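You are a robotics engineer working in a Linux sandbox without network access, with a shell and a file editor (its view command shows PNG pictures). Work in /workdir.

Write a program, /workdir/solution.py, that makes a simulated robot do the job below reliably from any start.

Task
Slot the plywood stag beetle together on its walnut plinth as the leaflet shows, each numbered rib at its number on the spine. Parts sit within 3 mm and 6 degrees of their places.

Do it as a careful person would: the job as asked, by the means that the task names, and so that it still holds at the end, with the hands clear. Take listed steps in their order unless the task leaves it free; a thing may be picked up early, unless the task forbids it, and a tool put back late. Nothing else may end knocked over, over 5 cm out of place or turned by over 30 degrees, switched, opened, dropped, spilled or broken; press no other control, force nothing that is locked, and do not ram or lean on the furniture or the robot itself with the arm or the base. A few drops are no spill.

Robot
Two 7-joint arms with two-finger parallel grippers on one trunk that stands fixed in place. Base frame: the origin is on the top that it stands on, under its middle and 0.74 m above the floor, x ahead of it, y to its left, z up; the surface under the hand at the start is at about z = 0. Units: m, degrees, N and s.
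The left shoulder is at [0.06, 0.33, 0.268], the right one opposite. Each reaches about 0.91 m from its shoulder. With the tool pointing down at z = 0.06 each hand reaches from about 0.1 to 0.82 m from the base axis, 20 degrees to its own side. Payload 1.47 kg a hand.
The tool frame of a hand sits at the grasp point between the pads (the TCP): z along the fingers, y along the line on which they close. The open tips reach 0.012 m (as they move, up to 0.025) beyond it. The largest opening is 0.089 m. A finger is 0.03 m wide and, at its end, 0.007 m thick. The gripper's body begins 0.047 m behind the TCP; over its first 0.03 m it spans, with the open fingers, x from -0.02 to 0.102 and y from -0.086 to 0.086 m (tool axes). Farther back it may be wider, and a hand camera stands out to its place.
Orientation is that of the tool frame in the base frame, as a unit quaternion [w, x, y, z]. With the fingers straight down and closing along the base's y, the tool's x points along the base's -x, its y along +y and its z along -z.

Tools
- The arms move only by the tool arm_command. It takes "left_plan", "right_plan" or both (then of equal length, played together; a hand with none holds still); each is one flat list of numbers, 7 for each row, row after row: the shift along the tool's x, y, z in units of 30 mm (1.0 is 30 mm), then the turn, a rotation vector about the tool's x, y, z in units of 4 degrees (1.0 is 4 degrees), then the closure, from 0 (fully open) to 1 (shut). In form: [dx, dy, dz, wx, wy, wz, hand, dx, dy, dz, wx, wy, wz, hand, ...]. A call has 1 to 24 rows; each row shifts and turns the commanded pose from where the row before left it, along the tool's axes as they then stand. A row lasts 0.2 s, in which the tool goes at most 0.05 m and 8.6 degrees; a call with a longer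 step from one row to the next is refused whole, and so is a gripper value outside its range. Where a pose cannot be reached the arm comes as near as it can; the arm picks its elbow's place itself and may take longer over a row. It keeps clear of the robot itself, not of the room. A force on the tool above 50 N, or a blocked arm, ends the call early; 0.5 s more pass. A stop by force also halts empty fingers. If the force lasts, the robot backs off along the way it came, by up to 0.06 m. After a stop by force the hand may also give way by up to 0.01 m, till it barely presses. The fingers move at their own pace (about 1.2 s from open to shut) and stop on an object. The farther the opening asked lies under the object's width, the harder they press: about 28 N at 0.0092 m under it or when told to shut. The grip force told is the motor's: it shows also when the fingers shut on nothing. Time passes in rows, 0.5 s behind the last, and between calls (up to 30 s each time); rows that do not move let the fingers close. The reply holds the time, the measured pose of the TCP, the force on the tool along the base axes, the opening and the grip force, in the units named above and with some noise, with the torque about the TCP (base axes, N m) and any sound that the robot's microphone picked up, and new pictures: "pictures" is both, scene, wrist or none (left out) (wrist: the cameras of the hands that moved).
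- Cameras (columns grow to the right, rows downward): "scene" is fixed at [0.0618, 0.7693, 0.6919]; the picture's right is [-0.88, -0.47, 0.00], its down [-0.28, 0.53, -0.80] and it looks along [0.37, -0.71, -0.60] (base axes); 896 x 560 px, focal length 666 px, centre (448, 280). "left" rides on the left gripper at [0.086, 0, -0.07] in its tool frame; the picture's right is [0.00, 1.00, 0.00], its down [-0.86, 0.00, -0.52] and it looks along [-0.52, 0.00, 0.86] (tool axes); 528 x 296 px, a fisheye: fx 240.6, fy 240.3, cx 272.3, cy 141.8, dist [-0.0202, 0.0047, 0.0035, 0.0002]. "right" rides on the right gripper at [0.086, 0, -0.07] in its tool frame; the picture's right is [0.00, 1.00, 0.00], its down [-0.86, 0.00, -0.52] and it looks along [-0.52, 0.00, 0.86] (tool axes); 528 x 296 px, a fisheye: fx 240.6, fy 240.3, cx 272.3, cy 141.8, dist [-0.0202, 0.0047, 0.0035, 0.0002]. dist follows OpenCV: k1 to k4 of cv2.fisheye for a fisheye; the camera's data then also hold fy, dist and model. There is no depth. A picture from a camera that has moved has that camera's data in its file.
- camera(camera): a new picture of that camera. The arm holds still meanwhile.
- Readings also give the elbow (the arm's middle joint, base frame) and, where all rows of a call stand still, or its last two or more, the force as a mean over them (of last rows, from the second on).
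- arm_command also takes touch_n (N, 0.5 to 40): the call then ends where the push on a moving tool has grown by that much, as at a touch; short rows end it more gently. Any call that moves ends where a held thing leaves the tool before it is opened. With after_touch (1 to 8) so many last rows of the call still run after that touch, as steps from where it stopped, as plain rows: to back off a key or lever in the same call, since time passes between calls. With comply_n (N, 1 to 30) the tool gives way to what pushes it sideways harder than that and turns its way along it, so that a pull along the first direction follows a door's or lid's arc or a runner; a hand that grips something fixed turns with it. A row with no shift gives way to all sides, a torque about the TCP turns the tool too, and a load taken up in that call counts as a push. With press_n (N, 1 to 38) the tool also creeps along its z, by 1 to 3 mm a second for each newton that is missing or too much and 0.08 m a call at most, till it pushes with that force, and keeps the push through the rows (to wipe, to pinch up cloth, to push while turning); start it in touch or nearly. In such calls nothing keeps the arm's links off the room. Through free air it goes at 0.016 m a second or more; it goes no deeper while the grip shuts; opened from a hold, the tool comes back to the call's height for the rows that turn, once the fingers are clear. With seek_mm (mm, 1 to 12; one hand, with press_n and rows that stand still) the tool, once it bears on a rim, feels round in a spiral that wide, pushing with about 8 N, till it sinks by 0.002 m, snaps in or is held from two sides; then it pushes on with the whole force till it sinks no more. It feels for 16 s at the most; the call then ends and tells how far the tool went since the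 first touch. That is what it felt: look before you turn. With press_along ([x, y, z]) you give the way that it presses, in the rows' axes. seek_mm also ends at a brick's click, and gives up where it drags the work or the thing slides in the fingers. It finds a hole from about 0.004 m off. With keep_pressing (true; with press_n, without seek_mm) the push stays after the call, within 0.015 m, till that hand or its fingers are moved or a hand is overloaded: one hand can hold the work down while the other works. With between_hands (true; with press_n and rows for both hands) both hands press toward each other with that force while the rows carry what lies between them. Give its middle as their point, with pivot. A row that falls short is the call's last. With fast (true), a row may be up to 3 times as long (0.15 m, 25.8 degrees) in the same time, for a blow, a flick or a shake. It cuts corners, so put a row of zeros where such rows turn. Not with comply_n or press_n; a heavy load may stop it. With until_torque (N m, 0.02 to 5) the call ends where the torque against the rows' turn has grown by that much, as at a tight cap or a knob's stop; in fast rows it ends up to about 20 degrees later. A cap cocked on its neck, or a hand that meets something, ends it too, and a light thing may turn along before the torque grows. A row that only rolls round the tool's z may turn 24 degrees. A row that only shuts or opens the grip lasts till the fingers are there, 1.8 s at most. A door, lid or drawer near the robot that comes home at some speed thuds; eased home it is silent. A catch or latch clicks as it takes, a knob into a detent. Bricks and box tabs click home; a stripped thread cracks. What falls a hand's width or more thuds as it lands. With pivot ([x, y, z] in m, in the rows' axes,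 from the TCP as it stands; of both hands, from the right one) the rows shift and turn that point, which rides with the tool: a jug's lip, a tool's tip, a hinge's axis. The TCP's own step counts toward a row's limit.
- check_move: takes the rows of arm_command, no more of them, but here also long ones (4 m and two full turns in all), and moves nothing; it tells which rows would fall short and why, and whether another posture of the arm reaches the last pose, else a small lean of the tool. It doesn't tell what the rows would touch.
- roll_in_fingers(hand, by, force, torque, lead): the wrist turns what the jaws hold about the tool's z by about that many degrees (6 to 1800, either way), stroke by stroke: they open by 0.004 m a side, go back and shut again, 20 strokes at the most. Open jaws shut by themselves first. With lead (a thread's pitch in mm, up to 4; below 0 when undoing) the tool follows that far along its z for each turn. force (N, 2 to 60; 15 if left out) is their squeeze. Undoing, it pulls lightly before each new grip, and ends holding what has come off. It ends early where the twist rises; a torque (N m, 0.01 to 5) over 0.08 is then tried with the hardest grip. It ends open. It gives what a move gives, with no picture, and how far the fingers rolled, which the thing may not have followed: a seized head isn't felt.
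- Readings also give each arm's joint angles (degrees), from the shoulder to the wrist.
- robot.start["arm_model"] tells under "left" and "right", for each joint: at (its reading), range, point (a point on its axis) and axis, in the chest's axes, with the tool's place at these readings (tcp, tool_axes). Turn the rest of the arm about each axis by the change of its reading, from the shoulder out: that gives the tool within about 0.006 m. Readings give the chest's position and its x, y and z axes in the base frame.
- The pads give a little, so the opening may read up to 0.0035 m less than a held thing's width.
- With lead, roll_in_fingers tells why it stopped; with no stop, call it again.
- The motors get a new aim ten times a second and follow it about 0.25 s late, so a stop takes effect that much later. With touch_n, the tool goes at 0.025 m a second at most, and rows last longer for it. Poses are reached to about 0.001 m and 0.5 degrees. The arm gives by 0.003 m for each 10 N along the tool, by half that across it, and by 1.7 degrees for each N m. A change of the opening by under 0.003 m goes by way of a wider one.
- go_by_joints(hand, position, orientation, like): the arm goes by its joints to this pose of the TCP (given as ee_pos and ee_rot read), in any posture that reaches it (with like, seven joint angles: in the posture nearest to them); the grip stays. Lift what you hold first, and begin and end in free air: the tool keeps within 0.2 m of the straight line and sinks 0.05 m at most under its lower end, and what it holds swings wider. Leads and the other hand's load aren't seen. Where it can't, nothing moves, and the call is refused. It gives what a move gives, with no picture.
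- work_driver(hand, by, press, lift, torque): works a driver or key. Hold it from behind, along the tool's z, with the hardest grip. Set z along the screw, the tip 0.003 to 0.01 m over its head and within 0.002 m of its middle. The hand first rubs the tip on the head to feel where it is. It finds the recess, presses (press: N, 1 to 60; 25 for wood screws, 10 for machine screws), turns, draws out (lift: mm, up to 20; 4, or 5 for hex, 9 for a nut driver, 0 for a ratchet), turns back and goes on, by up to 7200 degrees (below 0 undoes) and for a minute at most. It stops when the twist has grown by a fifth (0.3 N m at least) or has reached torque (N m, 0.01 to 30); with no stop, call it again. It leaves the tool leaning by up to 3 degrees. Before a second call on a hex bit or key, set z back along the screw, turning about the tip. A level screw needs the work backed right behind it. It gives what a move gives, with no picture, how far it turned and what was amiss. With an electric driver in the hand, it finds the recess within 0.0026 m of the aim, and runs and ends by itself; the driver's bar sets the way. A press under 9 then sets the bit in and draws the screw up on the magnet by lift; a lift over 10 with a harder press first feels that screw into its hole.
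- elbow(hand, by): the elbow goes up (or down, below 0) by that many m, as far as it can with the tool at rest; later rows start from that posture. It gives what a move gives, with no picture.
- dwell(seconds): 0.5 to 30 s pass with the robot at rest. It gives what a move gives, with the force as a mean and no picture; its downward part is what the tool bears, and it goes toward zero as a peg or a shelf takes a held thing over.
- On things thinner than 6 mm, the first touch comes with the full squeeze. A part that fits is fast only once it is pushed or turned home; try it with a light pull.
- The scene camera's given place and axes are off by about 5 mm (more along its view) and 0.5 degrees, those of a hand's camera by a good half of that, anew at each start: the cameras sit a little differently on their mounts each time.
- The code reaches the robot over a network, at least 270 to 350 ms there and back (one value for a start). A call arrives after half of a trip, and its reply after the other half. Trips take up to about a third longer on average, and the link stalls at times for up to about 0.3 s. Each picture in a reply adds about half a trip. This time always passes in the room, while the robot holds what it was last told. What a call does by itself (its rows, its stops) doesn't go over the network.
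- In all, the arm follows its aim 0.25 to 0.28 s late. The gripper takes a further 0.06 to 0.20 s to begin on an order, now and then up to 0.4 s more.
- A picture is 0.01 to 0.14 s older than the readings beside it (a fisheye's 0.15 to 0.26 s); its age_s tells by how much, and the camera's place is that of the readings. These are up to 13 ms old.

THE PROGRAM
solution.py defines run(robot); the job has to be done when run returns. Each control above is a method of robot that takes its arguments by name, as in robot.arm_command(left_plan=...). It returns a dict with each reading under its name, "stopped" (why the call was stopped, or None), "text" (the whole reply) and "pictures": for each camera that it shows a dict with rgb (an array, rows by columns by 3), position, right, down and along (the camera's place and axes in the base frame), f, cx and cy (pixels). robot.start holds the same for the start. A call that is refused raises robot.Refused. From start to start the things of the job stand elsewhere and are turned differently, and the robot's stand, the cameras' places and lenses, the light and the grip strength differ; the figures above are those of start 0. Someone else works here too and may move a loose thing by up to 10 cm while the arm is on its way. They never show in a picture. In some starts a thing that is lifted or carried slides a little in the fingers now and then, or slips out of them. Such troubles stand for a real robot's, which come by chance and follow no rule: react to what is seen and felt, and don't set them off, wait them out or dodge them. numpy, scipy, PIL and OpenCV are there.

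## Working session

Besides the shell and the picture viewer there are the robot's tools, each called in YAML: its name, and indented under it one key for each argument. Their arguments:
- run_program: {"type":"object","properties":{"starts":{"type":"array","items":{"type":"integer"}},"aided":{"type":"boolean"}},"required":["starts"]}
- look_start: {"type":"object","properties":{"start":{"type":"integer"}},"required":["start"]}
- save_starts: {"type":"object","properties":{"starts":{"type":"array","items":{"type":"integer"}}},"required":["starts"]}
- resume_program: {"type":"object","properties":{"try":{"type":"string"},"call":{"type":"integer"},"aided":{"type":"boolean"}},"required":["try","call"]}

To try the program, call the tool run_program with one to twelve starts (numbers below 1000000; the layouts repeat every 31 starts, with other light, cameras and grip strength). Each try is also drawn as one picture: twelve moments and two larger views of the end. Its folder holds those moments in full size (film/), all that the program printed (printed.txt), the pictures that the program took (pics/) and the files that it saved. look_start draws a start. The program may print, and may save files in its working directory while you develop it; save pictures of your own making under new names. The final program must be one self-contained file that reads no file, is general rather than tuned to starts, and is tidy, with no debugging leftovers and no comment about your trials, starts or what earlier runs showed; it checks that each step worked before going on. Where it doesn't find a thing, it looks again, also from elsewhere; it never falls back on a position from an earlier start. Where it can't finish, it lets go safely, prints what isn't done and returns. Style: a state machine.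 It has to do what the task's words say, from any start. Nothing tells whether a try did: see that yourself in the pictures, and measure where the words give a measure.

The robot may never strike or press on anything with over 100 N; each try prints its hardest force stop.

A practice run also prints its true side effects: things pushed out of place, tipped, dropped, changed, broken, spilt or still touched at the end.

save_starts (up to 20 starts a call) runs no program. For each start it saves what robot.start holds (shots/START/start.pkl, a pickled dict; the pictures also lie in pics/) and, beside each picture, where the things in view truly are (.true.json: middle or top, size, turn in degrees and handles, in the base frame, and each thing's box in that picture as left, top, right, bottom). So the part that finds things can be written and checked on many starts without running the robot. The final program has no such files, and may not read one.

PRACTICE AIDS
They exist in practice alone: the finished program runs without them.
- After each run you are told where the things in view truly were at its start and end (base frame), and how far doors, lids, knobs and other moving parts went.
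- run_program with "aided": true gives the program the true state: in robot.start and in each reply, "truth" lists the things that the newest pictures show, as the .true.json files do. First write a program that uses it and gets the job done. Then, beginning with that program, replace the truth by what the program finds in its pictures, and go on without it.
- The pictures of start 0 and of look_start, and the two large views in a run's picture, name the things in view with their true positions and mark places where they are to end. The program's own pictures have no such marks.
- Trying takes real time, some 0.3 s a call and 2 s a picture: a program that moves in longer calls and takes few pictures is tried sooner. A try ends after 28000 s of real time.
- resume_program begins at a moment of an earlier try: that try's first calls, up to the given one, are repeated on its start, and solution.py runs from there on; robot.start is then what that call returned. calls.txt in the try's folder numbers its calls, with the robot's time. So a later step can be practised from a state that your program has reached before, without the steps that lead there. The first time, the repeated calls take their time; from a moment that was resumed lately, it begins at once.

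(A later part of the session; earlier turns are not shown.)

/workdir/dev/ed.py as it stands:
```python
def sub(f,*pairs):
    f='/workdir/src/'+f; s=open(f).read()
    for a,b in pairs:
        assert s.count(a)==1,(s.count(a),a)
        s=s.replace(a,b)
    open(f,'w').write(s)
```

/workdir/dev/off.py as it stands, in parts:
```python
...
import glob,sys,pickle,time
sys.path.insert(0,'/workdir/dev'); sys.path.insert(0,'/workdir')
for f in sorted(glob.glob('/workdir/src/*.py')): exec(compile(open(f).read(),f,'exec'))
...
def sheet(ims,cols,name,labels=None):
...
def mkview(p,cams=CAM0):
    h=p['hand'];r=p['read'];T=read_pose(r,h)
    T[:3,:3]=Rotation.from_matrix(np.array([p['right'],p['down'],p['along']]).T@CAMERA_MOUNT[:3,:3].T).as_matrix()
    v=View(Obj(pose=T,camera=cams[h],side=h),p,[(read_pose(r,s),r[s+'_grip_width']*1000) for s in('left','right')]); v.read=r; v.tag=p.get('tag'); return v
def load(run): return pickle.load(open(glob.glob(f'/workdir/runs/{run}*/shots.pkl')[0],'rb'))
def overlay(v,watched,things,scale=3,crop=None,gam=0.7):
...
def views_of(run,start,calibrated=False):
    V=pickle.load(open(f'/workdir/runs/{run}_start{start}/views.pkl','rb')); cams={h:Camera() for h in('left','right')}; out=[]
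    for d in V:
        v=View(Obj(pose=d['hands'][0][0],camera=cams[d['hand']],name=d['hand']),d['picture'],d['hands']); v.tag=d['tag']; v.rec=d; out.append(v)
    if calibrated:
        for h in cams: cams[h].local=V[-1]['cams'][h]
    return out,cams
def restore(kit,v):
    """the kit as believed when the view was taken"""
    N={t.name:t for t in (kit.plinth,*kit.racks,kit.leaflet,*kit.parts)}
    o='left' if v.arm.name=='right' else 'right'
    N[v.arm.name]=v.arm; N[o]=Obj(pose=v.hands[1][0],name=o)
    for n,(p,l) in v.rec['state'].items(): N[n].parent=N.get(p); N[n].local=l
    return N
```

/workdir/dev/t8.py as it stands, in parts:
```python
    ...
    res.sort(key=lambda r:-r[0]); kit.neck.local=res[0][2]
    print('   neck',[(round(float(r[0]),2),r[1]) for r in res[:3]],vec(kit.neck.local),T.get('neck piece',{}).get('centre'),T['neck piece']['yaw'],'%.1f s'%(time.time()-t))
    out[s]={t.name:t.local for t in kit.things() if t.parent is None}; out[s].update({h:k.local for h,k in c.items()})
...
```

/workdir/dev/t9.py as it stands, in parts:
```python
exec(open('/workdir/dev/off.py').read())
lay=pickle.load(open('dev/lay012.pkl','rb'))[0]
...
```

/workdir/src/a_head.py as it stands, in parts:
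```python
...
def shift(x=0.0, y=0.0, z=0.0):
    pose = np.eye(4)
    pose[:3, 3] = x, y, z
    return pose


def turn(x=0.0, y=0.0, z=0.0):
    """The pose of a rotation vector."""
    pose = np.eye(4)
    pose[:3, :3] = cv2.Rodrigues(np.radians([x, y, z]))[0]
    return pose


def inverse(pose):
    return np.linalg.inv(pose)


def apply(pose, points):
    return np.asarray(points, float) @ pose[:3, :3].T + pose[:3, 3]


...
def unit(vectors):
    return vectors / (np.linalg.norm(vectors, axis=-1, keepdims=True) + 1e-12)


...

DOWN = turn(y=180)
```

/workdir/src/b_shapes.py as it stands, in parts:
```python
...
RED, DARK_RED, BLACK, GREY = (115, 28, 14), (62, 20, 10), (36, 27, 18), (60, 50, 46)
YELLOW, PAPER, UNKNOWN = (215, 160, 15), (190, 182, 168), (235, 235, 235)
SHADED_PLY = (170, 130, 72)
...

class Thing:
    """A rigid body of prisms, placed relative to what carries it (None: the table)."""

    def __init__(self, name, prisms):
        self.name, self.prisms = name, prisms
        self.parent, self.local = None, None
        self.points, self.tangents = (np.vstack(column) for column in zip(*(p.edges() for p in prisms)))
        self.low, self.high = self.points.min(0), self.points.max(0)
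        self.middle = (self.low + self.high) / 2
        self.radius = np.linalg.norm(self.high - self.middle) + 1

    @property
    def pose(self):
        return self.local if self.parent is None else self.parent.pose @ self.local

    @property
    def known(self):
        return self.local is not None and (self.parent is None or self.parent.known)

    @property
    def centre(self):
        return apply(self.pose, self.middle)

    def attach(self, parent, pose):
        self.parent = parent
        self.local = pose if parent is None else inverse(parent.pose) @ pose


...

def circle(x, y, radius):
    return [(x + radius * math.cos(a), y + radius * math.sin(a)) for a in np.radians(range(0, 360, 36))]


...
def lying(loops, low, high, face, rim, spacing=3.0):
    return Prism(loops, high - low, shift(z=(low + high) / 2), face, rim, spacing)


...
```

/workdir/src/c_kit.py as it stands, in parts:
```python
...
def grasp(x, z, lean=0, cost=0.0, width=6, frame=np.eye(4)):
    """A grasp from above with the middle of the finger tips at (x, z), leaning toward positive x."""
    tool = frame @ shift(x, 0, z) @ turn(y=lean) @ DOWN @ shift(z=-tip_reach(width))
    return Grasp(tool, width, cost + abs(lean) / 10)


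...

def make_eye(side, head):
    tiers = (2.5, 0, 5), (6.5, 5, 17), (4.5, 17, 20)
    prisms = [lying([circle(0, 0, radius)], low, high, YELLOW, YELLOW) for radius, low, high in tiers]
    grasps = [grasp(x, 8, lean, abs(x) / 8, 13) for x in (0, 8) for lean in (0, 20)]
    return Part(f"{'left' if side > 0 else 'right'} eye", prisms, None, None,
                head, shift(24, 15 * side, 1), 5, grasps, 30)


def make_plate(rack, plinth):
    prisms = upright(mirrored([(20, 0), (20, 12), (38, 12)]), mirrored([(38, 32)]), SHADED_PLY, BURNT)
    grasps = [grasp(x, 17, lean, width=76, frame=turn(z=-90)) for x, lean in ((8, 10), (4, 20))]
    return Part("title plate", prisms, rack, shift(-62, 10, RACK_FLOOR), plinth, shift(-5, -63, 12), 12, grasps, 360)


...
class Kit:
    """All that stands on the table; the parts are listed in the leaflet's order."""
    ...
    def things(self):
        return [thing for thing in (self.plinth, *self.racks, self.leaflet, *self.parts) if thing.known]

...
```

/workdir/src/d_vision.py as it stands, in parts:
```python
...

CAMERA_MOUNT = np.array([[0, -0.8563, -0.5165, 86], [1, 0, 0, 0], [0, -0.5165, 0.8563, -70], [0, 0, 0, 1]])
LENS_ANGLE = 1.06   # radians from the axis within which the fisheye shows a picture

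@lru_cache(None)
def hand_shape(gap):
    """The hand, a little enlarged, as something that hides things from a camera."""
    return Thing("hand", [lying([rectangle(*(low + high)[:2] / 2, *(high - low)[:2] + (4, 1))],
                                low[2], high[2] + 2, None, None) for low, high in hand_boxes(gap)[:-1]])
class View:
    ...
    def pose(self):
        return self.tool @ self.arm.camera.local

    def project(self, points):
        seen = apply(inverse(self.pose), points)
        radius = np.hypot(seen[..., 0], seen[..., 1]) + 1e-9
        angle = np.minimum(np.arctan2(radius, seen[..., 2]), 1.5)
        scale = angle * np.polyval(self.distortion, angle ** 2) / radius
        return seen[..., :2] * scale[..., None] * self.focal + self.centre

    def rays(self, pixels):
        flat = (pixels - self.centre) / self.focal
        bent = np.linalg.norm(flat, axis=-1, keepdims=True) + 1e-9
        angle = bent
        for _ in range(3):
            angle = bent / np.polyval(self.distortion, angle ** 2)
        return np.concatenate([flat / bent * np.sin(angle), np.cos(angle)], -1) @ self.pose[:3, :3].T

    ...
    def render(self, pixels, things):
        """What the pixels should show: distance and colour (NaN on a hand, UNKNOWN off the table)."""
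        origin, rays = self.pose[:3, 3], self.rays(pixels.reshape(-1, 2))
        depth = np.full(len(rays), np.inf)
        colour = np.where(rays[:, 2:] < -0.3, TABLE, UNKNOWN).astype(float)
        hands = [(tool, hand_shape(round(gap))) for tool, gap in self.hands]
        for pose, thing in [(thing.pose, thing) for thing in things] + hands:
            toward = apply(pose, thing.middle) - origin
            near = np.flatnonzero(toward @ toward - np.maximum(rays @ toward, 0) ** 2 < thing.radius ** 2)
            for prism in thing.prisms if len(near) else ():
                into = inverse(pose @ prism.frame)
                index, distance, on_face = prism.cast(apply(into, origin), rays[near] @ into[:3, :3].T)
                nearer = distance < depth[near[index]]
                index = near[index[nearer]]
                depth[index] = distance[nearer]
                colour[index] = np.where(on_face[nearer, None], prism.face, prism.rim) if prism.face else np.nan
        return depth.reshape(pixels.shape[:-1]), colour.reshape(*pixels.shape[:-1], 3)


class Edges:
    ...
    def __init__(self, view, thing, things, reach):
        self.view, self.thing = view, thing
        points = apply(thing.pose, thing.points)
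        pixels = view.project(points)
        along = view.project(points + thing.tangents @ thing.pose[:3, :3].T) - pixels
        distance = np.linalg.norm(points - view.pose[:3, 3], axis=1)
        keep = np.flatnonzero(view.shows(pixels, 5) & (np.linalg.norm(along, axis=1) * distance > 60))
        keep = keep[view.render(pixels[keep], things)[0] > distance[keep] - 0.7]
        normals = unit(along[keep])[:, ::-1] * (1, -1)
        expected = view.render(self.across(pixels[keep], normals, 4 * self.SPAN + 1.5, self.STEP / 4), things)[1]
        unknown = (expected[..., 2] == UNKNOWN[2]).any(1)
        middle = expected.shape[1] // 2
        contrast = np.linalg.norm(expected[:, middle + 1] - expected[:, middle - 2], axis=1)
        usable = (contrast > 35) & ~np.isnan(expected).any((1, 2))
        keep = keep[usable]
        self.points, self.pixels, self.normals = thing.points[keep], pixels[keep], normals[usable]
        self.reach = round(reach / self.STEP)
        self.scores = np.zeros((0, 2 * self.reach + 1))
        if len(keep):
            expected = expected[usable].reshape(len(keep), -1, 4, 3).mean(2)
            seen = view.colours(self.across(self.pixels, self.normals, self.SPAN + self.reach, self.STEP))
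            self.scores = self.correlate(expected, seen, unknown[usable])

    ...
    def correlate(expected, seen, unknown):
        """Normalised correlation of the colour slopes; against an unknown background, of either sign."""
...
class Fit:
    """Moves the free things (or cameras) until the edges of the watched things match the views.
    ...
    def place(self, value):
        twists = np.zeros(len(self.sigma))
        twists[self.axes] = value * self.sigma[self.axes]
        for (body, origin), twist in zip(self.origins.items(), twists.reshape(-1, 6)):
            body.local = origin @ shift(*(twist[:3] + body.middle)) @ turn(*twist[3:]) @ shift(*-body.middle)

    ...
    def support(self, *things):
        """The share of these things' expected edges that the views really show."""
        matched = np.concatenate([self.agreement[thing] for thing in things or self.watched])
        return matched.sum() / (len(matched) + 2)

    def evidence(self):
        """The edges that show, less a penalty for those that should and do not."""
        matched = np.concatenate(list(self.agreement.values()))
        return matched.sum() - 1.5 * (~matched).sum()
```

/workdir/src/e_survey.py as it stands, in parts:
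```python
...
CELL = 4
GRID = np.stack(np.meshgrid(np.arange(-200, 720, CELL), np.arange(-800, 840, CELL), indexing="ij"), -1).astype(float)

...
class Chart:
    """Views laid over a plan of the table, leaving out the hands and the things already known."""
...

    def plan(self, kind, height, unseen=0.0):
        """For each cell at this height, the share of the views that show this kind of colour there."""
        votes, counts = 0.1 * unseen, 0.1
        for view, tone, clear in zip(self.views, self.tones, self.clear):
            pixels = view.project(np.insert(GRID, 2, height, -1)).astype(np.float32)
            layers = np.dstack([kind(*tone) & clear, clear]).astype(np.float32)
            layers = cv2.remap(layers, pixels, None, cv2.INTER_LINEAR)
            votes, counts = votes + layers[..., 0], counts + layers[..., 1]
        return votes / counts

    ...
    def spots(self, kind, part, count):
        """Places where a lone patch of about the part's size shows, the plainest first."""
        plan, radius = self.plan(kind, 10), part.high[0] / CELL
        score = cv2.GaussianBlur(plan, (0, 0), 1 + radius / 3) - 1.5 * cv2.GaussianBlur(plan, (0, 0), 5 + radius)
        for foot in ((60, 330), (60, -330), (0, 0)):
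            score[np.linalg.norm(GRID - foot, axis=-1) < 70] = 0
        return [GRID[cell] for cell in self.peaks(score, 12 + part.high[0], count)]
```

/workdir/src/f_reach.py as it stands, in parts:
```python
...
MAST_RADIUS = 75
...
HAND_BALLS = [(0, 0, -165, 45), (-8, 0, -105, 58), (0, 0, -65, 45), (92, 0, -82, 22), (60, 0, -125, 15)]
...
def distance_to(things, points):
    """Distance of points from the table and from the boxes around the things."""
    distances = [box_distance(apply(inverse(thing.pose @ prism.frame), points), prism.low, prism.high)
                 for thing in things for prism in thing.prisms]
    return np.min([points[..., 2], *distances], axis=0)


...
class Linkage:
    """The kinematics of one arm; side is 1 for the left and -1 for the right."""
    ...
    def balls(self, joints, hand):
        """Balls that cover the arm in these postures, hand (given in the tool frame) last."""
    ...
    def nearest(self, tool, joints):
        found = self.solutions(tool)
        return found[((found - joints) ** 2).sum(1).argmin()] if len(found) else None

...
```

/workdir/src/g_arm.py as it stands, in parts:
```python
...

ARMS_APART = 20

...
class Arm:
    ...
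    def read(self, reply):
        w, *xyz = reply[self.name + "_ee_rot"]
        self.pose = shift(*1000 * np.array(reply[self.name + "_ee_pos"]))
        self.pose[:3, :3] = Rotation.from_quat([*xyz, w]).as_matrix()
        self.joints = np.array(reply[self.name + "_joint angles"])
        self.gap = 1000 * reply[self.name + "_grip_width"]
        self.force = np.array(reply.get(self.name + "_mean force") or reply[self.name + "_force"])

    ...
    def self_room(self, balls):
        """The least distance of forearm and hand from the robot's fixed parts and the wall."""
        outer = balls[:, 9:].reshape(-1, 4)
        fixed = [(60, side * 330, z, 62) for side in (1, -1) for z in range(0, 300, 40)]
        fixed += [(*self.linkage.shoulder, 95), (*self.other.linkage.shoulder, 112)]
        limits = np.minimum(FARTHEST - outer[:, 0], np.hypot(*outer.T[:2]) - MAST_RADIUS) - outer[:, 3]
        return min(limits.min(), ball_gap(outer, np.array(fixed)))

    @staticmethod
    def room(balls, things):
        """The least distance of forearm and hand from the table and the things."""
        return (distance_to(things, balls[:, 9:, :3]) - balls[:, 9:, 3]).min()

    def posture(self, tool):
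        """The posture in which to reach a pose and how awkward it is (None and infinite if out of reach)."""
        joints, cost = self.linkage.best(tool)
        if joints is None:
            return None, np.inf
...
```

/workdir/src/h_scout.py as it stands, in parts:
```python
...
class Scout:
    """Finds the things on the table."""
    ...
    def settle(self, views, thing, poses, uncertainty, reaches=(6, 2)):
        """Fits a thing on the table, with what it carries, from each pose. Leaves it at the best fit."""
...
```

View /workdir/pics/sv.png

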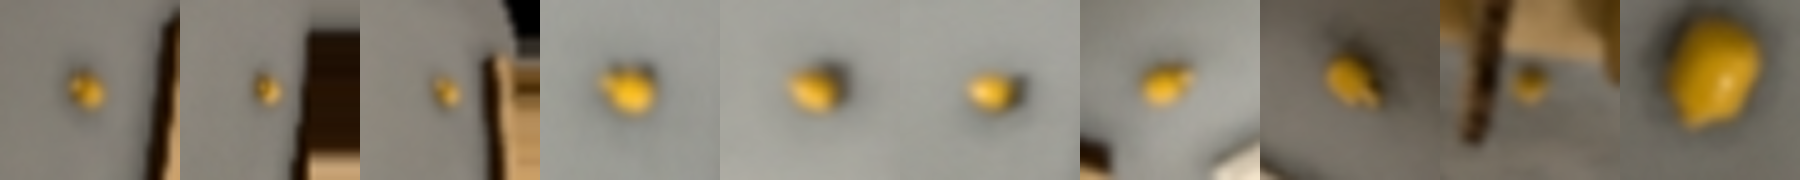

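```bash
cd /workdir && python - <<'EOF'
import sys; sys.path.insert(0,'/workdir/dev')
from ed import sub
sub('b_shapes.py',('''class Thing:
''','''class Ball:
    """A sphere that can stand among a thing's prisms."""

    def __init__(self, radius, frame, colour):
        self.radius, self.frame, self.face, self.rim = radius, frame, colour, colour
        self.low, self.high = np.full(3, -radius), np.full(3, radius)

    def edges(self):
        return apply(self.frame, [(0, 0, self.radius)]), self.frame[None, :3, 0]

    def cast(self, origin, rays):
        square = (rays @ origin) ** 2 - origin @ origin + self.radius ** 2
        index = np.flatnonzero(square > 0)
        return index, -rays[index] @ origin - np.sqrt(square[index]), index >= 0


class Thing:
'''),('''    def attach(self, parent, pose):''','''    def contour(self, viewer):
        """Points, with directions, where a viewer at this place in the thing's frame may see an edge."""
        return self.points, self.tangents

    def attach(self, parent, pose):'''),
('''def circle(x, y, radius):
    return [(x + radius * math.cos(a), y + radius * math.sin(a)) for a in np.radians(range(0, 360, 36))]''',
'''def circle(x, y, radius):
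    angles = np.linspace(0, 2 * math.pi, int(4 * radius), endpoint=False)
    return np.c_[x + radius * np.cos(angles), y + radius * np.sin(angles)]'''))
s=open('/workdir/src/c_kit.py').read()
i=s.index('def make_eye'); j=s.index('def make_plate')
s=s[:i]+'''class Eye(Part):
    """A domed bead on a stem."""

    def __init__(self, side, head):
        solids = [lying([circle(0, 0, 2.5)], 0, 5, YELLOW, YELLOW), lying([circle(0, 0, 6.5)], 5, 13.5, YELLOW, YELLOW),
                  Ball(6.5, shift(z=13.5), YELLOW)]
        grasps = [grasp(x, 8, lean, abs(x) / 8, 13) for x in (0, 8) for lean in (0, 20)]
        super().__init__(f"{'left' if side > 0 else 'right'} eye", solids, None, None,
                         head, shift(24, 15 * side, 1), 5, grasps, 30)

    def contour(self, viewer):
        sight = unit(viewer - (0, 0, 13.5))
        side = unit(np.cross((0, 0, 1), sight))
        normals = circle(0, 0, 6.5) / 6.5 @ (side, np.cross(sight, side))
        normals = normals[normals[:, 2] > 0]
        flanks = [sign * radius * side + (0, 0, z) for sign in (1, -1)
                  for radius, heights in ((2.5, (1, 2.5, 4)), (6.5, (6, 7.5, 9, 10.5, 12))) for z in heights]
        rims = self.points[:, 2] < 6
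        return (np.vstack([6.5 * normals + (0, 0, 13.5), flanks, self.points[rims]]),
                np.vstack([np.cross(sight, normals), [(0, 0, 1)] * len(flanks), self.tangents[rims]]))


'''+s[j:]
s=s.replace('make_eye(','Eye(')
open('/workdir/src/c_kit.py','w').write(s)
sub('d_vision.py',('''        points = apply(thing.pose, thing.points)
        pixels = view.project(points)
        along = view.project(points + thing.tangents @ thing.pose[:3, :3].T) - pixels
''','''        contour, tangents = thing.contour(apply(inverse(thing.pose), view.pose[:3, 3]))
        points = apply(thing.pose, contour)
        pixels = view.project(points)
        along = view.project(points + tangents @ thing.pose[:3, :3].T) - pixels
'''),('= thing.points[keep], pixels','= contour[keep], pixels'))
sub('b_shapes.py',('(215, 160, 15)','(190, 135, 15)'))
EOF
cat > dev/t10.py <<'EOF'
exec(open('/workdir/dev/off.py').read())
ims=[];lab=[]
for s in range(11):
    V,c=views_of('013',s,True); kit=Kit(); sc=Scout(kit,[]); sc.views=V[:6]; r=[]
    for k,v in enumerate(V):
        if 'eye' in v.tag:
            N=restore(kit,v); p=N[v.tag]
            f=sc.settle([v],p,[p.pose],(5,5,0,0,0,0),(9,3,2)); a=p.pose[:2,3]
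            if len(r)==0: ims.append(overlay(v,[p],kit.things(),5,(176,176)))
            g=sc.settle(V[:12],p,[p.pose],(5,5,3,0,0,0),(4,2))
            r.append('%.2f/%.2f %s'%(f.support(),g.support(),(p.pose[:3,3]-(*a,0)).round(1)))
    print(s,*r)
    restore(kit,V[8]); p=kit.neck
    for e,x in zip(kit.eyes,Chart(sc.views,kit.things()).spots(is_yellow,kit.eyes[0],2)): e.local=shift(*x)
    spots=Chart(sc.views,kit.things()).spots(is_wood,p,16)
    fits=[sc.settle(sc.views,p,[shift(*x)@turn(z=a) for a in range(0,180,30)],(8,5,0,0,0,12),(9,2)) for x in spots]
    T=[t for v in V for t in v.rec['truth'] if t['name']=='neck piece'][0]
    print('    neck',T['centre'][:2],end=' ')
    for f in sorted(fits,key=Fit.evidence,reverse=True)[:3]:
        f.place(f.value); print('#%d %.0f %.2f'%(fits.index(f),f.evidence(),f.support()),p.pose[:2,3].round(),end=' | ')
    print()
sheet(ims[:50],11,'sv')
EOF
python dev/t10.py; grep -l "out of reach" runs/013*/log.txt; grep -v "settle\|pictures" runs/013_start10/log.txt | cut -c1-170 | head -14
```

```text
0 0.91/0.86 [ 0.6 -1.3  1.3] 0.85/0.58 [-0.3 -1.3  0.5] 0.91/0.85 [ 0.4 -1.8  1.3]
    neck [0.189, 0.055] #0 114 0.84 [189.  55.] | #5 32 0.77 [725.  38.] | #1 -16 0.49 [642.  93.] | 
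1 0.48/0.58 [0.9 0.2 1.1] 0.65/0.68 [ 0.7 -1.2  1.2]
    neck [0.602, 0.431] #15 126 0.80 [ 491. -221.] | #5 112 0.93 [602. 432.] | #13 98 0.76 [ 491. -137.] | 
2 0.74/0.88 [-0.1  0.8  1.5] 0.17/0.29 [ 0.6 -0.4  0. ] 0.00/0.05 [ 1.   0.4 -0.1] 0.74/0.87 [ 0.6 -1.4  1.5] 0.17/0.28 [ 0.6 -0.   0. ] 0.00/0.05 [ 1.   0.4 -0.1]
    neck [0.17, 0.579] #14 16 0.63 [ 498. -155.] | #4 -3 0.57 [171. 580.] | #5 -30 0.43 [729. 140.] | 
3 0.65/0.62 [1.1 1.2 0.2] 0.61/0.48 [-0.1  1.6  0.5] 0.26/0.26 [0.5 0.1 0.1] 0.61/0.61 [1.2 0.9 0.2] 0.65/0.42 [0.4 1.6 0.5] 0.22/0.32 [ 0.7 -0.2  0.1]
    neck [0.389, 0.633] #0 88 0.88 [389. 634.] | #8 64 0.75 [ 476. -205.] | #15 48 0.73 [ 478. -142.] | 
4 0.74/0.85 [-0.   1.   1.4] 0.87/0.55 [ 0.7 -0.7  0.6] 0.70/0.85 [0.1 0.9 1.4] 0.91/0.52 [ 0.9 -0.8  0.6]
    neck [0.522, 0.232] #14 96 0.90 [ 503. -507.] | #3 64 0.72 [491. 236.] | #1 -26 0.43 [615. -17.] | 
5 0.74/0.72 [ 0.7 -1.4  0.8] 0.91/0.58 [ 0.7 -0.3 -0.4] 0.78/0.72 [ 0.9 -2.2  0.9]
    neck [0.211, -0.11] #0 188 0.88 [ 211. -110.] | #8 -4 0.57 [ 619. -755.] | #7 -8 0.54 [ 728. -122.] | 
6 0.78/0.68 [ 0.8 -1.5  0.5] 0.43/0.59 [ 1.5  1.9 -2.6] 0.00/0.14 [ 0.3 -0.6  0.1] 0.74/0.68 [ 0.7 -1.6  0.5] 0.57/0.60 [ 1.2  1.9 -2.6] 0.00/0.14 [ 0.3 -0.6  0.1]
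    neck [0.157, 0.089] #0 96 0.85 [157.  89.] | #12 71 0.76 [ 456. -448.] | #15 62 0.74 [ 463. -415.] | 
7 0.91/0.70 [5.1 0.6 1.6] 0.00/0.68 [0.1 0.1 1. ] 0.89/0.43 [-0.1  0.2  1.5]
    neck [0.149, 0.497] #10 30 0.68 [152. 499.] | #11 -23 0.47 [688. 151.] | #7 -40 0.30 [544.  66.] | 
8 0.91/0.94 [-0.2  0.9  0.9] 0.83/0.89 [ 0.3 -1.8  1.4] 0.83/0.94 [0.1 0.3 0.9]
    neck [0.532, 0.439] #0 152 0.90 [532. 439.] | #5 22 0.70 [725.  76.] | #1 -26 0.43 [632. -22.] | 
9 0.65/0.85 [0.7 0.4 0.6] 0.65/0.76 [ 0.9 -0.2  0.4] 0.57/0.84 [0.8 0.7 0.7] 0.57/0.76 [ 1.1 -0.2  0.4]
    neck [0.185, 0.119] #0 53 0.68 [185. 118.] | #12 12 0.62 [ 618. -754.] | #11 -20 0.46 [ 714. -302.] | 
10 0.61/0.57 [0.  0.5 0.6] 0.70/0.62 [ 0.4 -1.3  1.2] 0.39/0.58 [-0.1  0.2  0.6]
    neck [0.186, 0.418] #8 70 0.74 [ 491. -230.] | #11 54 0.72 [ 491. -145.] | #3 -24 0.43 [608.  24.] | 
runs/013_start10/log.txt
runs/013_start2/log.txt
runs/013_start7/log.txt
runs/013_start8/log.txt
   #1 t=4 r go  at [ 257.5 -527.5  330.2] err [-0.5  0.5  0.2] F [ 0.9  0.1 -0.1] gap 88.6 [-43. -39.  -1. 134.  -1.  85.   1.]
   #2 t=7 l go  at [392.5 169.6 321.6] err [ 0.  -0.4  0.1] F [0.4 0.1 0.3] gap 88.7 [ 32. -42.   2. 148. -20.  50.  43.]
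   #4 t=11 l go  at [432.5 439.8 321.3] err [ 0.  -0.2 -0.2] F [ 0.4  0.  -0.5] gap 88.7 [-21. -40.  -0. 147.  15.  44. -29.]
   #6 t=14 l go  at [192.2 449.9 321.5] err [-0.3 -0.1 -0. ] F [0.1 0.  0.1] gap 88.7 [-84. -78.  -2. 156.  29.  97. -80.]
   #8 t=18 r go  at [ 392. -170.  322.] err [-0.5  0.   0.5] F [ 0.   0.6 -0.6] gap 88.6 [ 32. -43.   2. 148. -20.  50.  43.]
   #10 t=22 r go  at [ 432.7 -440.5  321.5] err [ 0.2 -0.5 -0. ] F [0.7 0.8 0.1] gap 88.6 [-21. -40.  -0. 147.  15.  45. -29.]
   #12 t=26 l go  at [258.4 528.7 329.8] err [ 0.4  0.7 -0.2] F [0.1 0.3 0.5] gap 88.7 [-44. -39.  -1. 134.  -1.  85.   1.]
   #13 t=28 r go  at [ 192.6 -449.9  321.3] err [ 0.1  0.1 -0.2] F [0.5 0.7 0.8] gap 88.6 [-84. -78.  -2. 156.  29.  97. -80.]
     fit v5 0.98 | plinth [-0.9  3.   0.   0.   0.   0.3] rack of the ribs [ 1.8 -0.4  0.   0.   0.   0.3] rack of the spine [-3.7 -0.2  0.   0.   0.  -0.6] cam [ 1.7  0.
   #15 t=43 r go  at [ 384.3 -390.1  250.1] err [-0.1  0.4  0.1] F [0.6 0.1 0.5] gap 88.6 [-13. -28.   2. 140.   1.  69.  -7.]
   #16 t=46 r go  at [233.4 144.7 250.6] err [ 1.1 -0.3  0.6] F [0.6 0.3 0.4] gap 88.6 [ 62.   9.   3. 102.  12.  73.  68.]
   #17 t=48 r r5  at [234.8 144.8 141.9] err [ 2.5 -0.2  0.3] F [ 1.1  0.1 -0.1] gap 88.6 
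   #19 t=52 r go  at [192.7 108.7 138. ] err [-0.4 -0.4 -0. ] F [-0.7 -0.2  0.5] gap 88.6 [ 62.  -4.  12. 145.   2.  21.  -1.]
   #21 t=56 r go  at [200.9 151.1 144.1] err [-0.   0.7 -0.3] F [ 0.2  0.2 -0.1] gap 88.6 [ 73.  12.   2. 117.  -3.  52. -77.]
```

View /workdir/pics/sv.png

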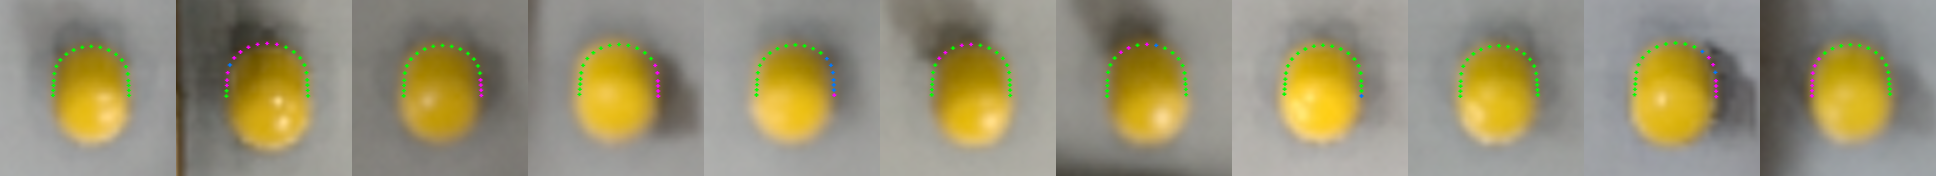

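```bash
cd /workdir && python - <<'EOF'
import sys; sys.path.insert(0,'/workdir/dev')
from ed import sub
sub('d_vision.py',('''CAMERA_MOUNT = np.array([[0, -0.8563, -0.5165, 86], [1, 0, 0, 0], [0, -0.5165, 0.8563, -70], [0, 0, 0, 1]])''',
'''CAMERA_MOUNT = shift(86, 0, -70) @ turn(y=-31.1) @ turn(z=90)'''),
('''

@lru_cache(None)
def hand_shape''','''COLUMN = Thing("column", [lying([circle(0, 0, 3) * 22], 0, 160, None, None, 30),
                          lying([circle(0, 0, 3) * 32], 160, 360, None, None, 30)])


@lru_cache(None)
def hand_shape'''),
('''        hands = [(tool, hand_shape(round(gap))) for tool, gap in self.hands]
        for pose, thing in [(thing.pose, thing) for thing in things] + hands:''','''        robot = [(tool, hand_shape(round(gap))) for tool, gap in self.hands] + [(shift(*foot), COLUMN) for foot in FEET]
        for pose, thing in [(thing.pose, thing) for thing in things] + robot:'''),
('(NaN on a hand,','(NaN on the robot,'),
('''self.correlate(expected, seen, unknown[usable])''','''self.correlate(expected @ thing.tint, seen @ thing.tint, unknown[usable])'''))
sub('b_shapes.py',('''(None: the table)."""

''','''(None: the table)."""

    tint = np.eye(3)   # the mix of colours in which its edges are sought

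'''))
sub('a_head.py',('''DOWN = turn(y=180)
''','''DOWN = turn(y=180)
FEET = (60, 330), (60, -330)   # where the arms stand
'''))
sub('c_kit.py',('''    """A domed bead on a stem."""
''','''    """A domed bead on a stem."""

    tint = np.outer((0.7, 0, -0.7), (1, 1, 1))
'''))
sub('e_survey.py',('''        for foot in ((60, 330), (60, -330), (0, 0)):
            score[np.linalg.norm(GRID - foot, axis=-1) < 70] = 0
''','''        score[np.linalg.norm(GRID, axis=-1) < MAST_RADIUS] = 0
'''),('np.arange(-200, 720, CELL)','np.arange(-200, 690, CELL)'))
EOF
python - <<'EOF'
s=open('/workdir/dev/t10.py').read()
s=s.replace("    T=[t for","    fits=[f for f in fits if (f.place(f.value),distance_to([t for t in kit.things() if t is not p],apply(shift(z=1)@p.pose,p.points)).min()>0)[1]]\n    if s in(2,7,9,10): big+=[V[2].image,Chart(sc.views,[t for t in kit.things() if t is not p]).plan(is_wood,10,0.2)[::-1,::-1]*255]\n    T=[t for").replace('ims=[];','big=[];ims=[];')
s+="sheet(big,4,'sv2')\n"
open('/workdir/dev/t10.py','w').write(s)
EOF
python dev/t10.py; python - <<'EOF'
exec(open('/workdir/dev/off.py').read())
L,R=Linkage(1),Linkage(-1)
for s,ql in((10,[-44,-39,-1,134,-1,85,1]),):
    V,c=views_of('013',s,True); v=V[8]; T=v.tool.copy(); 
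    for z in (144,177,197):
        T[2,3]=z; q=R.nearest(T,np.array([73,12,2,117,-3,52,-77])); A=R.balls(q,HAND_BALLS)[0];B=L.balls(np.array(ql),HAND_BALLS)[0]
        D=np.linalg.norm(A[:,None,:3]-B[None,:,:3],axis=-1)-A[:,None,3]-B[None,:,3]; i,j=np.unravel_index(D.argmin(),D.shape); print(z,D.min(),i,j,A[i],B[j]); print(np.hypot(*A[:14,:2].T)-A[:14,3],A[:14,2])
EOF
```

```text
0 0.91/0.91 [ 0.3 -1.4  2.1] 0.85/0.96 [-0.2 -1.7  1.9] 0.91/0.90 [ 0.1 -1.7  2.1]
    neck [0.189, 0.055] #0 114 0.84 [189.  55.] | #1 -17 0.49 [645.  93.] | #13 -26 0.39 [608. 106.] | 
1 0.91/0.83 [-0.7 -0.6  4. ] 0.91/0.80 [-0.3 -1.1  4.4]
    neck [0.602, 0.431] #14 126 0.80 [ 491. -221.] | #6 112 0.93 [602. 432.] | #13 98 0.76 [ 491. -137.] | 
2 0.91/0.97 [-0.4  2.   3.8] 0.91/0.88 [0.1 1.8 3.2] 0.00/0.45 [-0.3  7.8 -3.3] 0.91/0.96 [-0.1 -0.4  3.8] 0.91/0.88 [-0.1  1.9  3.2] 0.00/0.45 [-0.3  7.8 -3.3]
    neck [0.17, 0.579] #4 -3 0.57 [171. 580.] | #14 -72 0.32 [ 536. -447.] | #11 -74 0.34 [ 617. -464.] | 
3 0.91/0.89 [0.9 2.8 4.1] 0.91/0.76 [-0.1  1.1  3.5] 0.40/0.39 [1.8 2.5 0.3] 0.91/0.89 [0.8 2.6 4.2] 0.91/0.78 [-0.   1.4  3.6] 0.26/0.30 [2.3 1.6 0.3]
    neck [0.389, 0.633] #0 88 0.88 [389. 634.] | #5 -26 0.45 [675. 147.] | #9 -47 0.38 [573.   6.] | 
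4 0.91/0.89 [0.1 1.1 2.3] 0.91/0.95 [ 0.5 -0.   2. ] 0.91/0.88 [0.  1.  2.4] 0.91/0.95 [0.6 0.2 1.9]
    neck [0.522, 0.232] #2 -24 0.43 [604. -18.] | #10 -28 0.51 [ 619. -755.] | #0 -28 0.43 [633. -18.] | 
5 0.91/0.96 [ 0.1 -1.4  3.2] 0.91/0.97 [ 0.3 -0.9  2.7] 0.91/0.97 [ 0.  -1.9  3.3]
    neck [0.211, -0.11] #0 188 0.88 [ 211. -110.] | #9 -4 0.57 [ 619. -755.] | #3 -26 0.52 [ 264. -801.] | 
6 0.91/0.95 [ 0.7 -2.   2.2] 0.87/0.88 [0.5 1.8 0.3] 0.43/0.61 [0.9 0.5 0.9] 0.70/0.95 [ 0.5 -1.8  2.2] 0.91/0.88 [0.2 1.7 0.2] 0.43/0.61 [1.1 0.1 0.8]
    neck [0.157, 0.089] #0 96 0.85 [157.  89.] | #12 71 0.76 [ 456. -448.] | #3 -28 0.40 [604.  24.] | 
7 0.91/0.78 [5.  1.3 4.8] 0.71/0.61 [4.2 0.2 3.4] 0.84/0.50 [ 1.7 -0.7  2.3]
    neck [0.149, 0.497] #9 30 0.68 [152. 499.] | #1 -20 0.48 [688. 153.] | #7 -40 0.30 [544.  66.] | 
8 0.91/0.99 [-0.1  2.4  3.8] 0.91/0.94 [-0.  -2.   3.4] 0.91/0.99 [-0.   1.8  3.8]
    neck [0.532, 0.439] #0 152 0.90 [532. 439.] | #14 -25 0.52 [ 171. -805.] | #1 -26 0.43 [632. -22.] | 
9 0.91/0.93 [0.7 1.1 3.1] 0.91/0.97 [0.8 0.4 2.8] 0.91/0.93 [0.8 1.3 3.1] 0.91/0.96 [1.  0.7 2.8]
    neck [0.185, 0.119] #0 53 0.68 [185. 118.] | #11 12 0.62 [ 618. -754.] | #1 -16 0.50 [602.  22.] | 
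10 0.91/0.91 [-0.   2.3  3.7] 0.91/0.90 [-0.4 -2.   3.3] 0.91/0.91 [-0.3  2.3  3.7]
    neck [0.186, 0.418] #6 -28 0.39 [604.  23.] | #0 -31 0.42 [631.  25.] | #12 -71 0.40 [567. 628.] | 
144 32.226377252034496 16 4 [116.54 193.83 222.75  22.  ] [ 60. 330. 268. 100.]
[275.41 275.41 275.41 275.41 235.41 224.19 222.9  146.3   91.88  92.66  90.55 121.99 192.63 203.6 ] [ 28.    88.   148.   208.   268.   356.15 452.09 544.52 547.59 504.68 448.5  391.06 370.66 308.9 ]
177 25.947827406849 16 4 [116.54 193.83 255.75  22.  ] [ 60. 330. 268. 100.]
[275.41 275.41 275.41 275.41 235.41 227.83 230.36 156.8  100.21  94.8   89.36 122.   192.63 203.6 ] [ 28.    88.   148.   208.   268.   356.87 454.02 549.08 560.28 524.66 474.88 424.   403.66 341.9 ]
197 25.643936120882756 16 4 [116.54 193.83 275.75  22.  ] [ 60. 330. 268. 100.]
[275.41 275.41 275.41 275.41 235.41 229.69 234.19 162.27 105.    96.26  88.78 122.01 192.63 203.6 ] [ 28.    88.   148.   208.   268.   357.16 454.86 551.18 567.3  536.29 490.63 443.96 423.66 361.9 ]
```

View /workdir/pics/sv2.png

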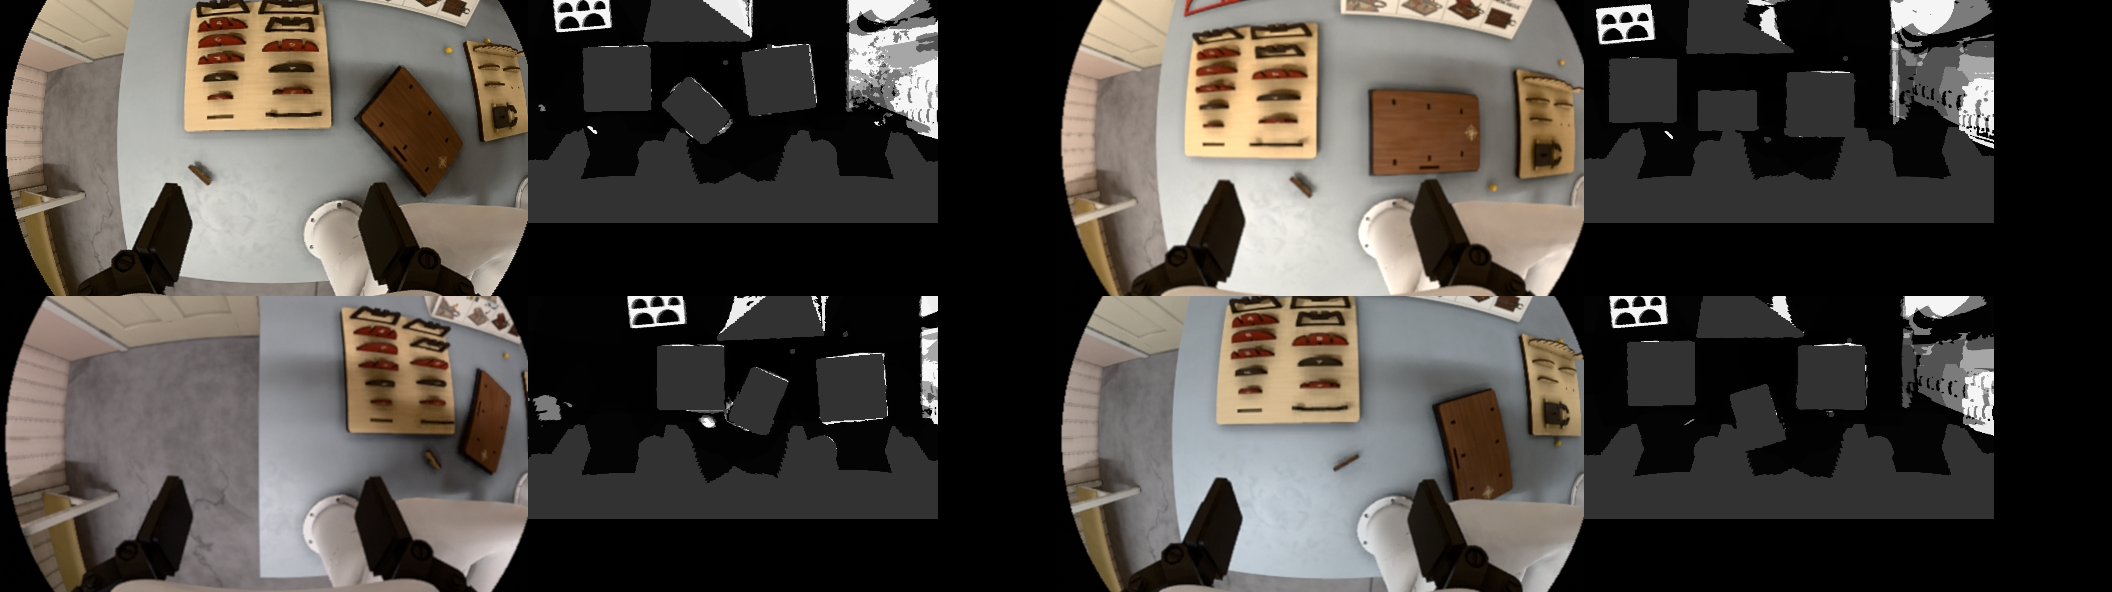

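```bash
cd /workdir && python - <<'EOF'
import sys; sys.path.insert(0,'/workdir/dev')
from ed import sub
s=open('/workdir/src/e_survey.py').read()
i=s.index('    def plan(');j=s.index('    @staticmethod\n    def peaks')
s=s[:i]+'''    def shares(self, kind, points, unseen=0.0):
        """For an array of rows of points, the share of the views that show this kind of colour there.

        Near views count most.
        """
        votes, counts = 0.01 * unseen, 0.01
        for view, tone, clear in zip(self.views, self.tones, self.clear):
            layers = np.dstack([kind(*tone) & clear, clear]).astype(np.float32)
            layers = cv2.remap(layers, view.project(points).astype(np.float32), None, cv2.INTER_LINEAR)
            weight = (430 / np.linalg.norm(points - view.pose[:3, 3], axis=-1)) ** 4
            votes, counts = votes + weight * layers[..., 0], counts + weight * layers[..., 1]
        return votes / counts

    def plan(self, kind, height, unseen=0.0):
        return self.shares(kind, np.insert(GRID, 2, height, -1), unseen)

    def covered(self, kind, part):
        """How much of a part, where it is supposed to be, has a colour that nothing known explains."""
        return self.shares(kind, apply(part.pose, 0.8 * part.points + 0.2 * part.middle)[None]).mean()

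'''+s[j:]
s=s.replace('''cv2.GaussianBlur(plan, (0, 0), 1 + radius / 3) - 1.5 * cv2.GaussianBlur(plan, (0, 0), 5 + radius)''','''cv2.GaussianBlur(plan, (0, 0), 1 + radius / 3) - 2.5 * cv2.GaussianBlur(plan, (0, 0), 6 + radius)''')
open('/workdir/src/e_survey.py','w').write(s)
sub('g_arm.py',('(*self.other.linkage.shoulder, 112)','(*self.other.linkage.shoulder, 128)'),('ARMS_APART = 20','ARMS_APART = 30'))
EOF
cat > dev/t10.py <<'EOF'
exec(open('/workdir/dev/off.py').read())
for run,s in [('013',s) for s in range(11)]+[('012',s) for s in(11,14,17,21,24,27,30)]:
    V,c=views_of(run,s,True); kit=Kit(); sc=Scout(kit,[]); sc.views=[v for v in V if v.tag=='survey']
    if run=='013': restore(kit,V[-1])
    else:
        lay=pickle.load(open('dev/lay012.pkl','rb'))[s]
        for t in (kit.plinth,*kit.racks,kit.leaflet): t.local=lay[t.name]
        for h in c: c[h].local=lay[h]
    p=kit.neck; p.local=kit.eyes[0].local=kit.eyes[1].local=None
    for e,x in zip(kit.eyes,Chart(sc.views,kit.things()).spots(is_yellow,kit.eyes[0],2)): e.local=shift(*x)
    ch=Chart(sc.views,kit.things()); spots=ch.spots(is_wood,p,16); res=[]
    for k,x in enumerate(spots):
        H=[shift(*x)@turn(z=a)@shift(d) for a in range(0,180,15) for d in(-14,0,14)]
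        def cov(P): p.local=P; return ch.covered(is_wood,p)
        H.sort(key=cov,reverse=True)
        f=sc.settle(sc.views,p,H[:3],(6,4,0,0,0,10),(7,2)); res.append((f.support()*ch.covered(is_wood,p),'#%d %.0f %.2f %.2f %s'%(k,f.evidence(),f.support(),ch.covered(is_wood,p),p.pose[:2,3].round())))
    T=[t for v in V for t in v.rec['truth'] if t['name']=='neck piece'][0]
    print(s,T['centre'][:2],*[r[1]+' |' for r in sorted(res,reverse=True)[:3]])
v=mkview([p for p in load('007') if p['tag']=='eye'][0]); kit=Kit(); lay=pickle.load(open('dev/lay012.pkl','rb'))[0]
for t in (kit.plinth,*kit.racks,kit.leaflet,*kit.eyes): t.local=lay[t.name]
V,c=views_of('013',0,True); ims=[]
for e,w in zip(kit.eyes,(V[12],V[13])):
    f=Scout(kit,[]).settle([v,w],e,[e.pose],(5,5,3,0,0,0),(9,3,2)); print(f.support(),e.pose[:3,3],v.pose[:3,3])
    ims+=[overlay(v,[e],kit.things(),6,(400,400)),overlay(w,[e],kit.things(),10,(400,400))]
sheet(ims,4,'sv')
EOF
python dev/t10.py
```

```text
0 [0.189, 0.055] #0 112 0.83 0.75 [189.  55.] | #1 -17 0.49 0.95 [643.  93.] | #9 92 0.74 0.39 [491. 224.] |
1 [0.602, 0.431] #0 106 0.92 0.91 [602. 432.] | #2 114 0.80 0.52 [ 491. -158.] | #3 138 0.82 0.50 [ 491. -206.] |
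2 [0.17, 0.579] #0 -6 0.56 0.91 [171. 580.] | #4 36 0.67 0.52 [ 505. -204.] | #6 84 0.86 0.39 [504. 431.] |
3 [0.389, 0.633] #0 80 0.84 0.62 [389. 634.] | #5 55 0.73 0.52 [ 475. -217.] | #1 52 0.73 0.52 [ 476. -196.] |
4 [0.522, 0.232] #2 106 0.72 0.93 [522. 232.] | #4 106 0.93 0.55 [ 502. -498.] | #6 108 0.91 0.54 [ 502. -488.] |
5 [0.211, -0.11] #0 196 0.89 0.96 [ 211. -110.] | #2 -50 0.45 0.96 [ 261. -815.] | #3 -31 0.42 0.96 [621.  -1.] |
6 [0.157, 0.089] #0 96 0.85 0.98 [157.  89.] | #12 94 0.77 0.58 [493. 226.] | #4 80 0.81 0.51 [ 459. -431.] |
7 [0.149, 0.497] #1 30 0.68 0.89 [152. 499.] | #6 -88 0.38 0.99 [554. 566.] | #10 -23 0.47 0.77 [688. 147.] |
8 [0.532, 0.439] #1 152 0.90 0.84 [532. 439.] | #5 98 0.82 0.49 [ 501. -147.] | #3 -31 0.42 0.95 [641. -22.] |
9 [0.185, 0.119] #0 60 0.69 0.98 [184. 118.] | #11 -18 0.49 0.96 [ 682. -341.] | #4 -21 0.47 0.93 [602.  22.] |
10 [0.186, 0.418] #0 142 0.82 0.74 [ 491. -222.] | #2 116 0.98 0.61 [185. 419.] | #3 126 0.82 0.71 [ 491. -203.] |
11 [0.068, 0.505] #3 48 0.96 0.79 [  5. 107.] | #4 43 0.92 0.80 [   9. -107.] | #5 -22 0.49 0.94 [552. 562.] |
14 [0.146, 0.217] #2 22 0.70 0.83 [   6. -105.] | #3 24 0.71 0.75 [  7. 102.] | #8 -18 0.52 0.96 [601. 514.] |
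17 [0.165, 0.347] #5 52 0.88 0.83 [ 10. -99.] | #9 -12 0.54 0.96 [599. 514.] | #3 12 0.66 0.72 [  8. 106.] |
21 [0.434, 0.706] #0 122 0.92 0.94 [434. 706.] | #3 37 0.83 0.75 [  7. 107.] | #9 14 0.64 0.95 [601. 563.] |
24 [0.37, 0.694] #2 134 0.95 0.91 [370. 693.] | #5 28 0.76 0.65 [   6. -106.] | #11 -18 0.52 0.94 [551. 562.] |
27 [0.241, 0.369] #4 68 0.80 0.86 [242. 369.] | #2 30 0.77 0.86 [   6. -101.] | #3 34 0.77 0.78 [  3. 102.] |
30 [0.438, 0.037] #4 196 0.88 0.85 [439.  37.] | #6 25 0.81 0.46 [ 10. 107.] | #3 -44 0.46 0.80 [ 260. -812.] |
0.7777777777777778 [ 414.64 -152.42    0.61] [ 309.76 -130.98   98.1 ]
0.76 [ 353.46 -253.46    0.8 ] [ 309.76 -130.98   98.1 ]
```

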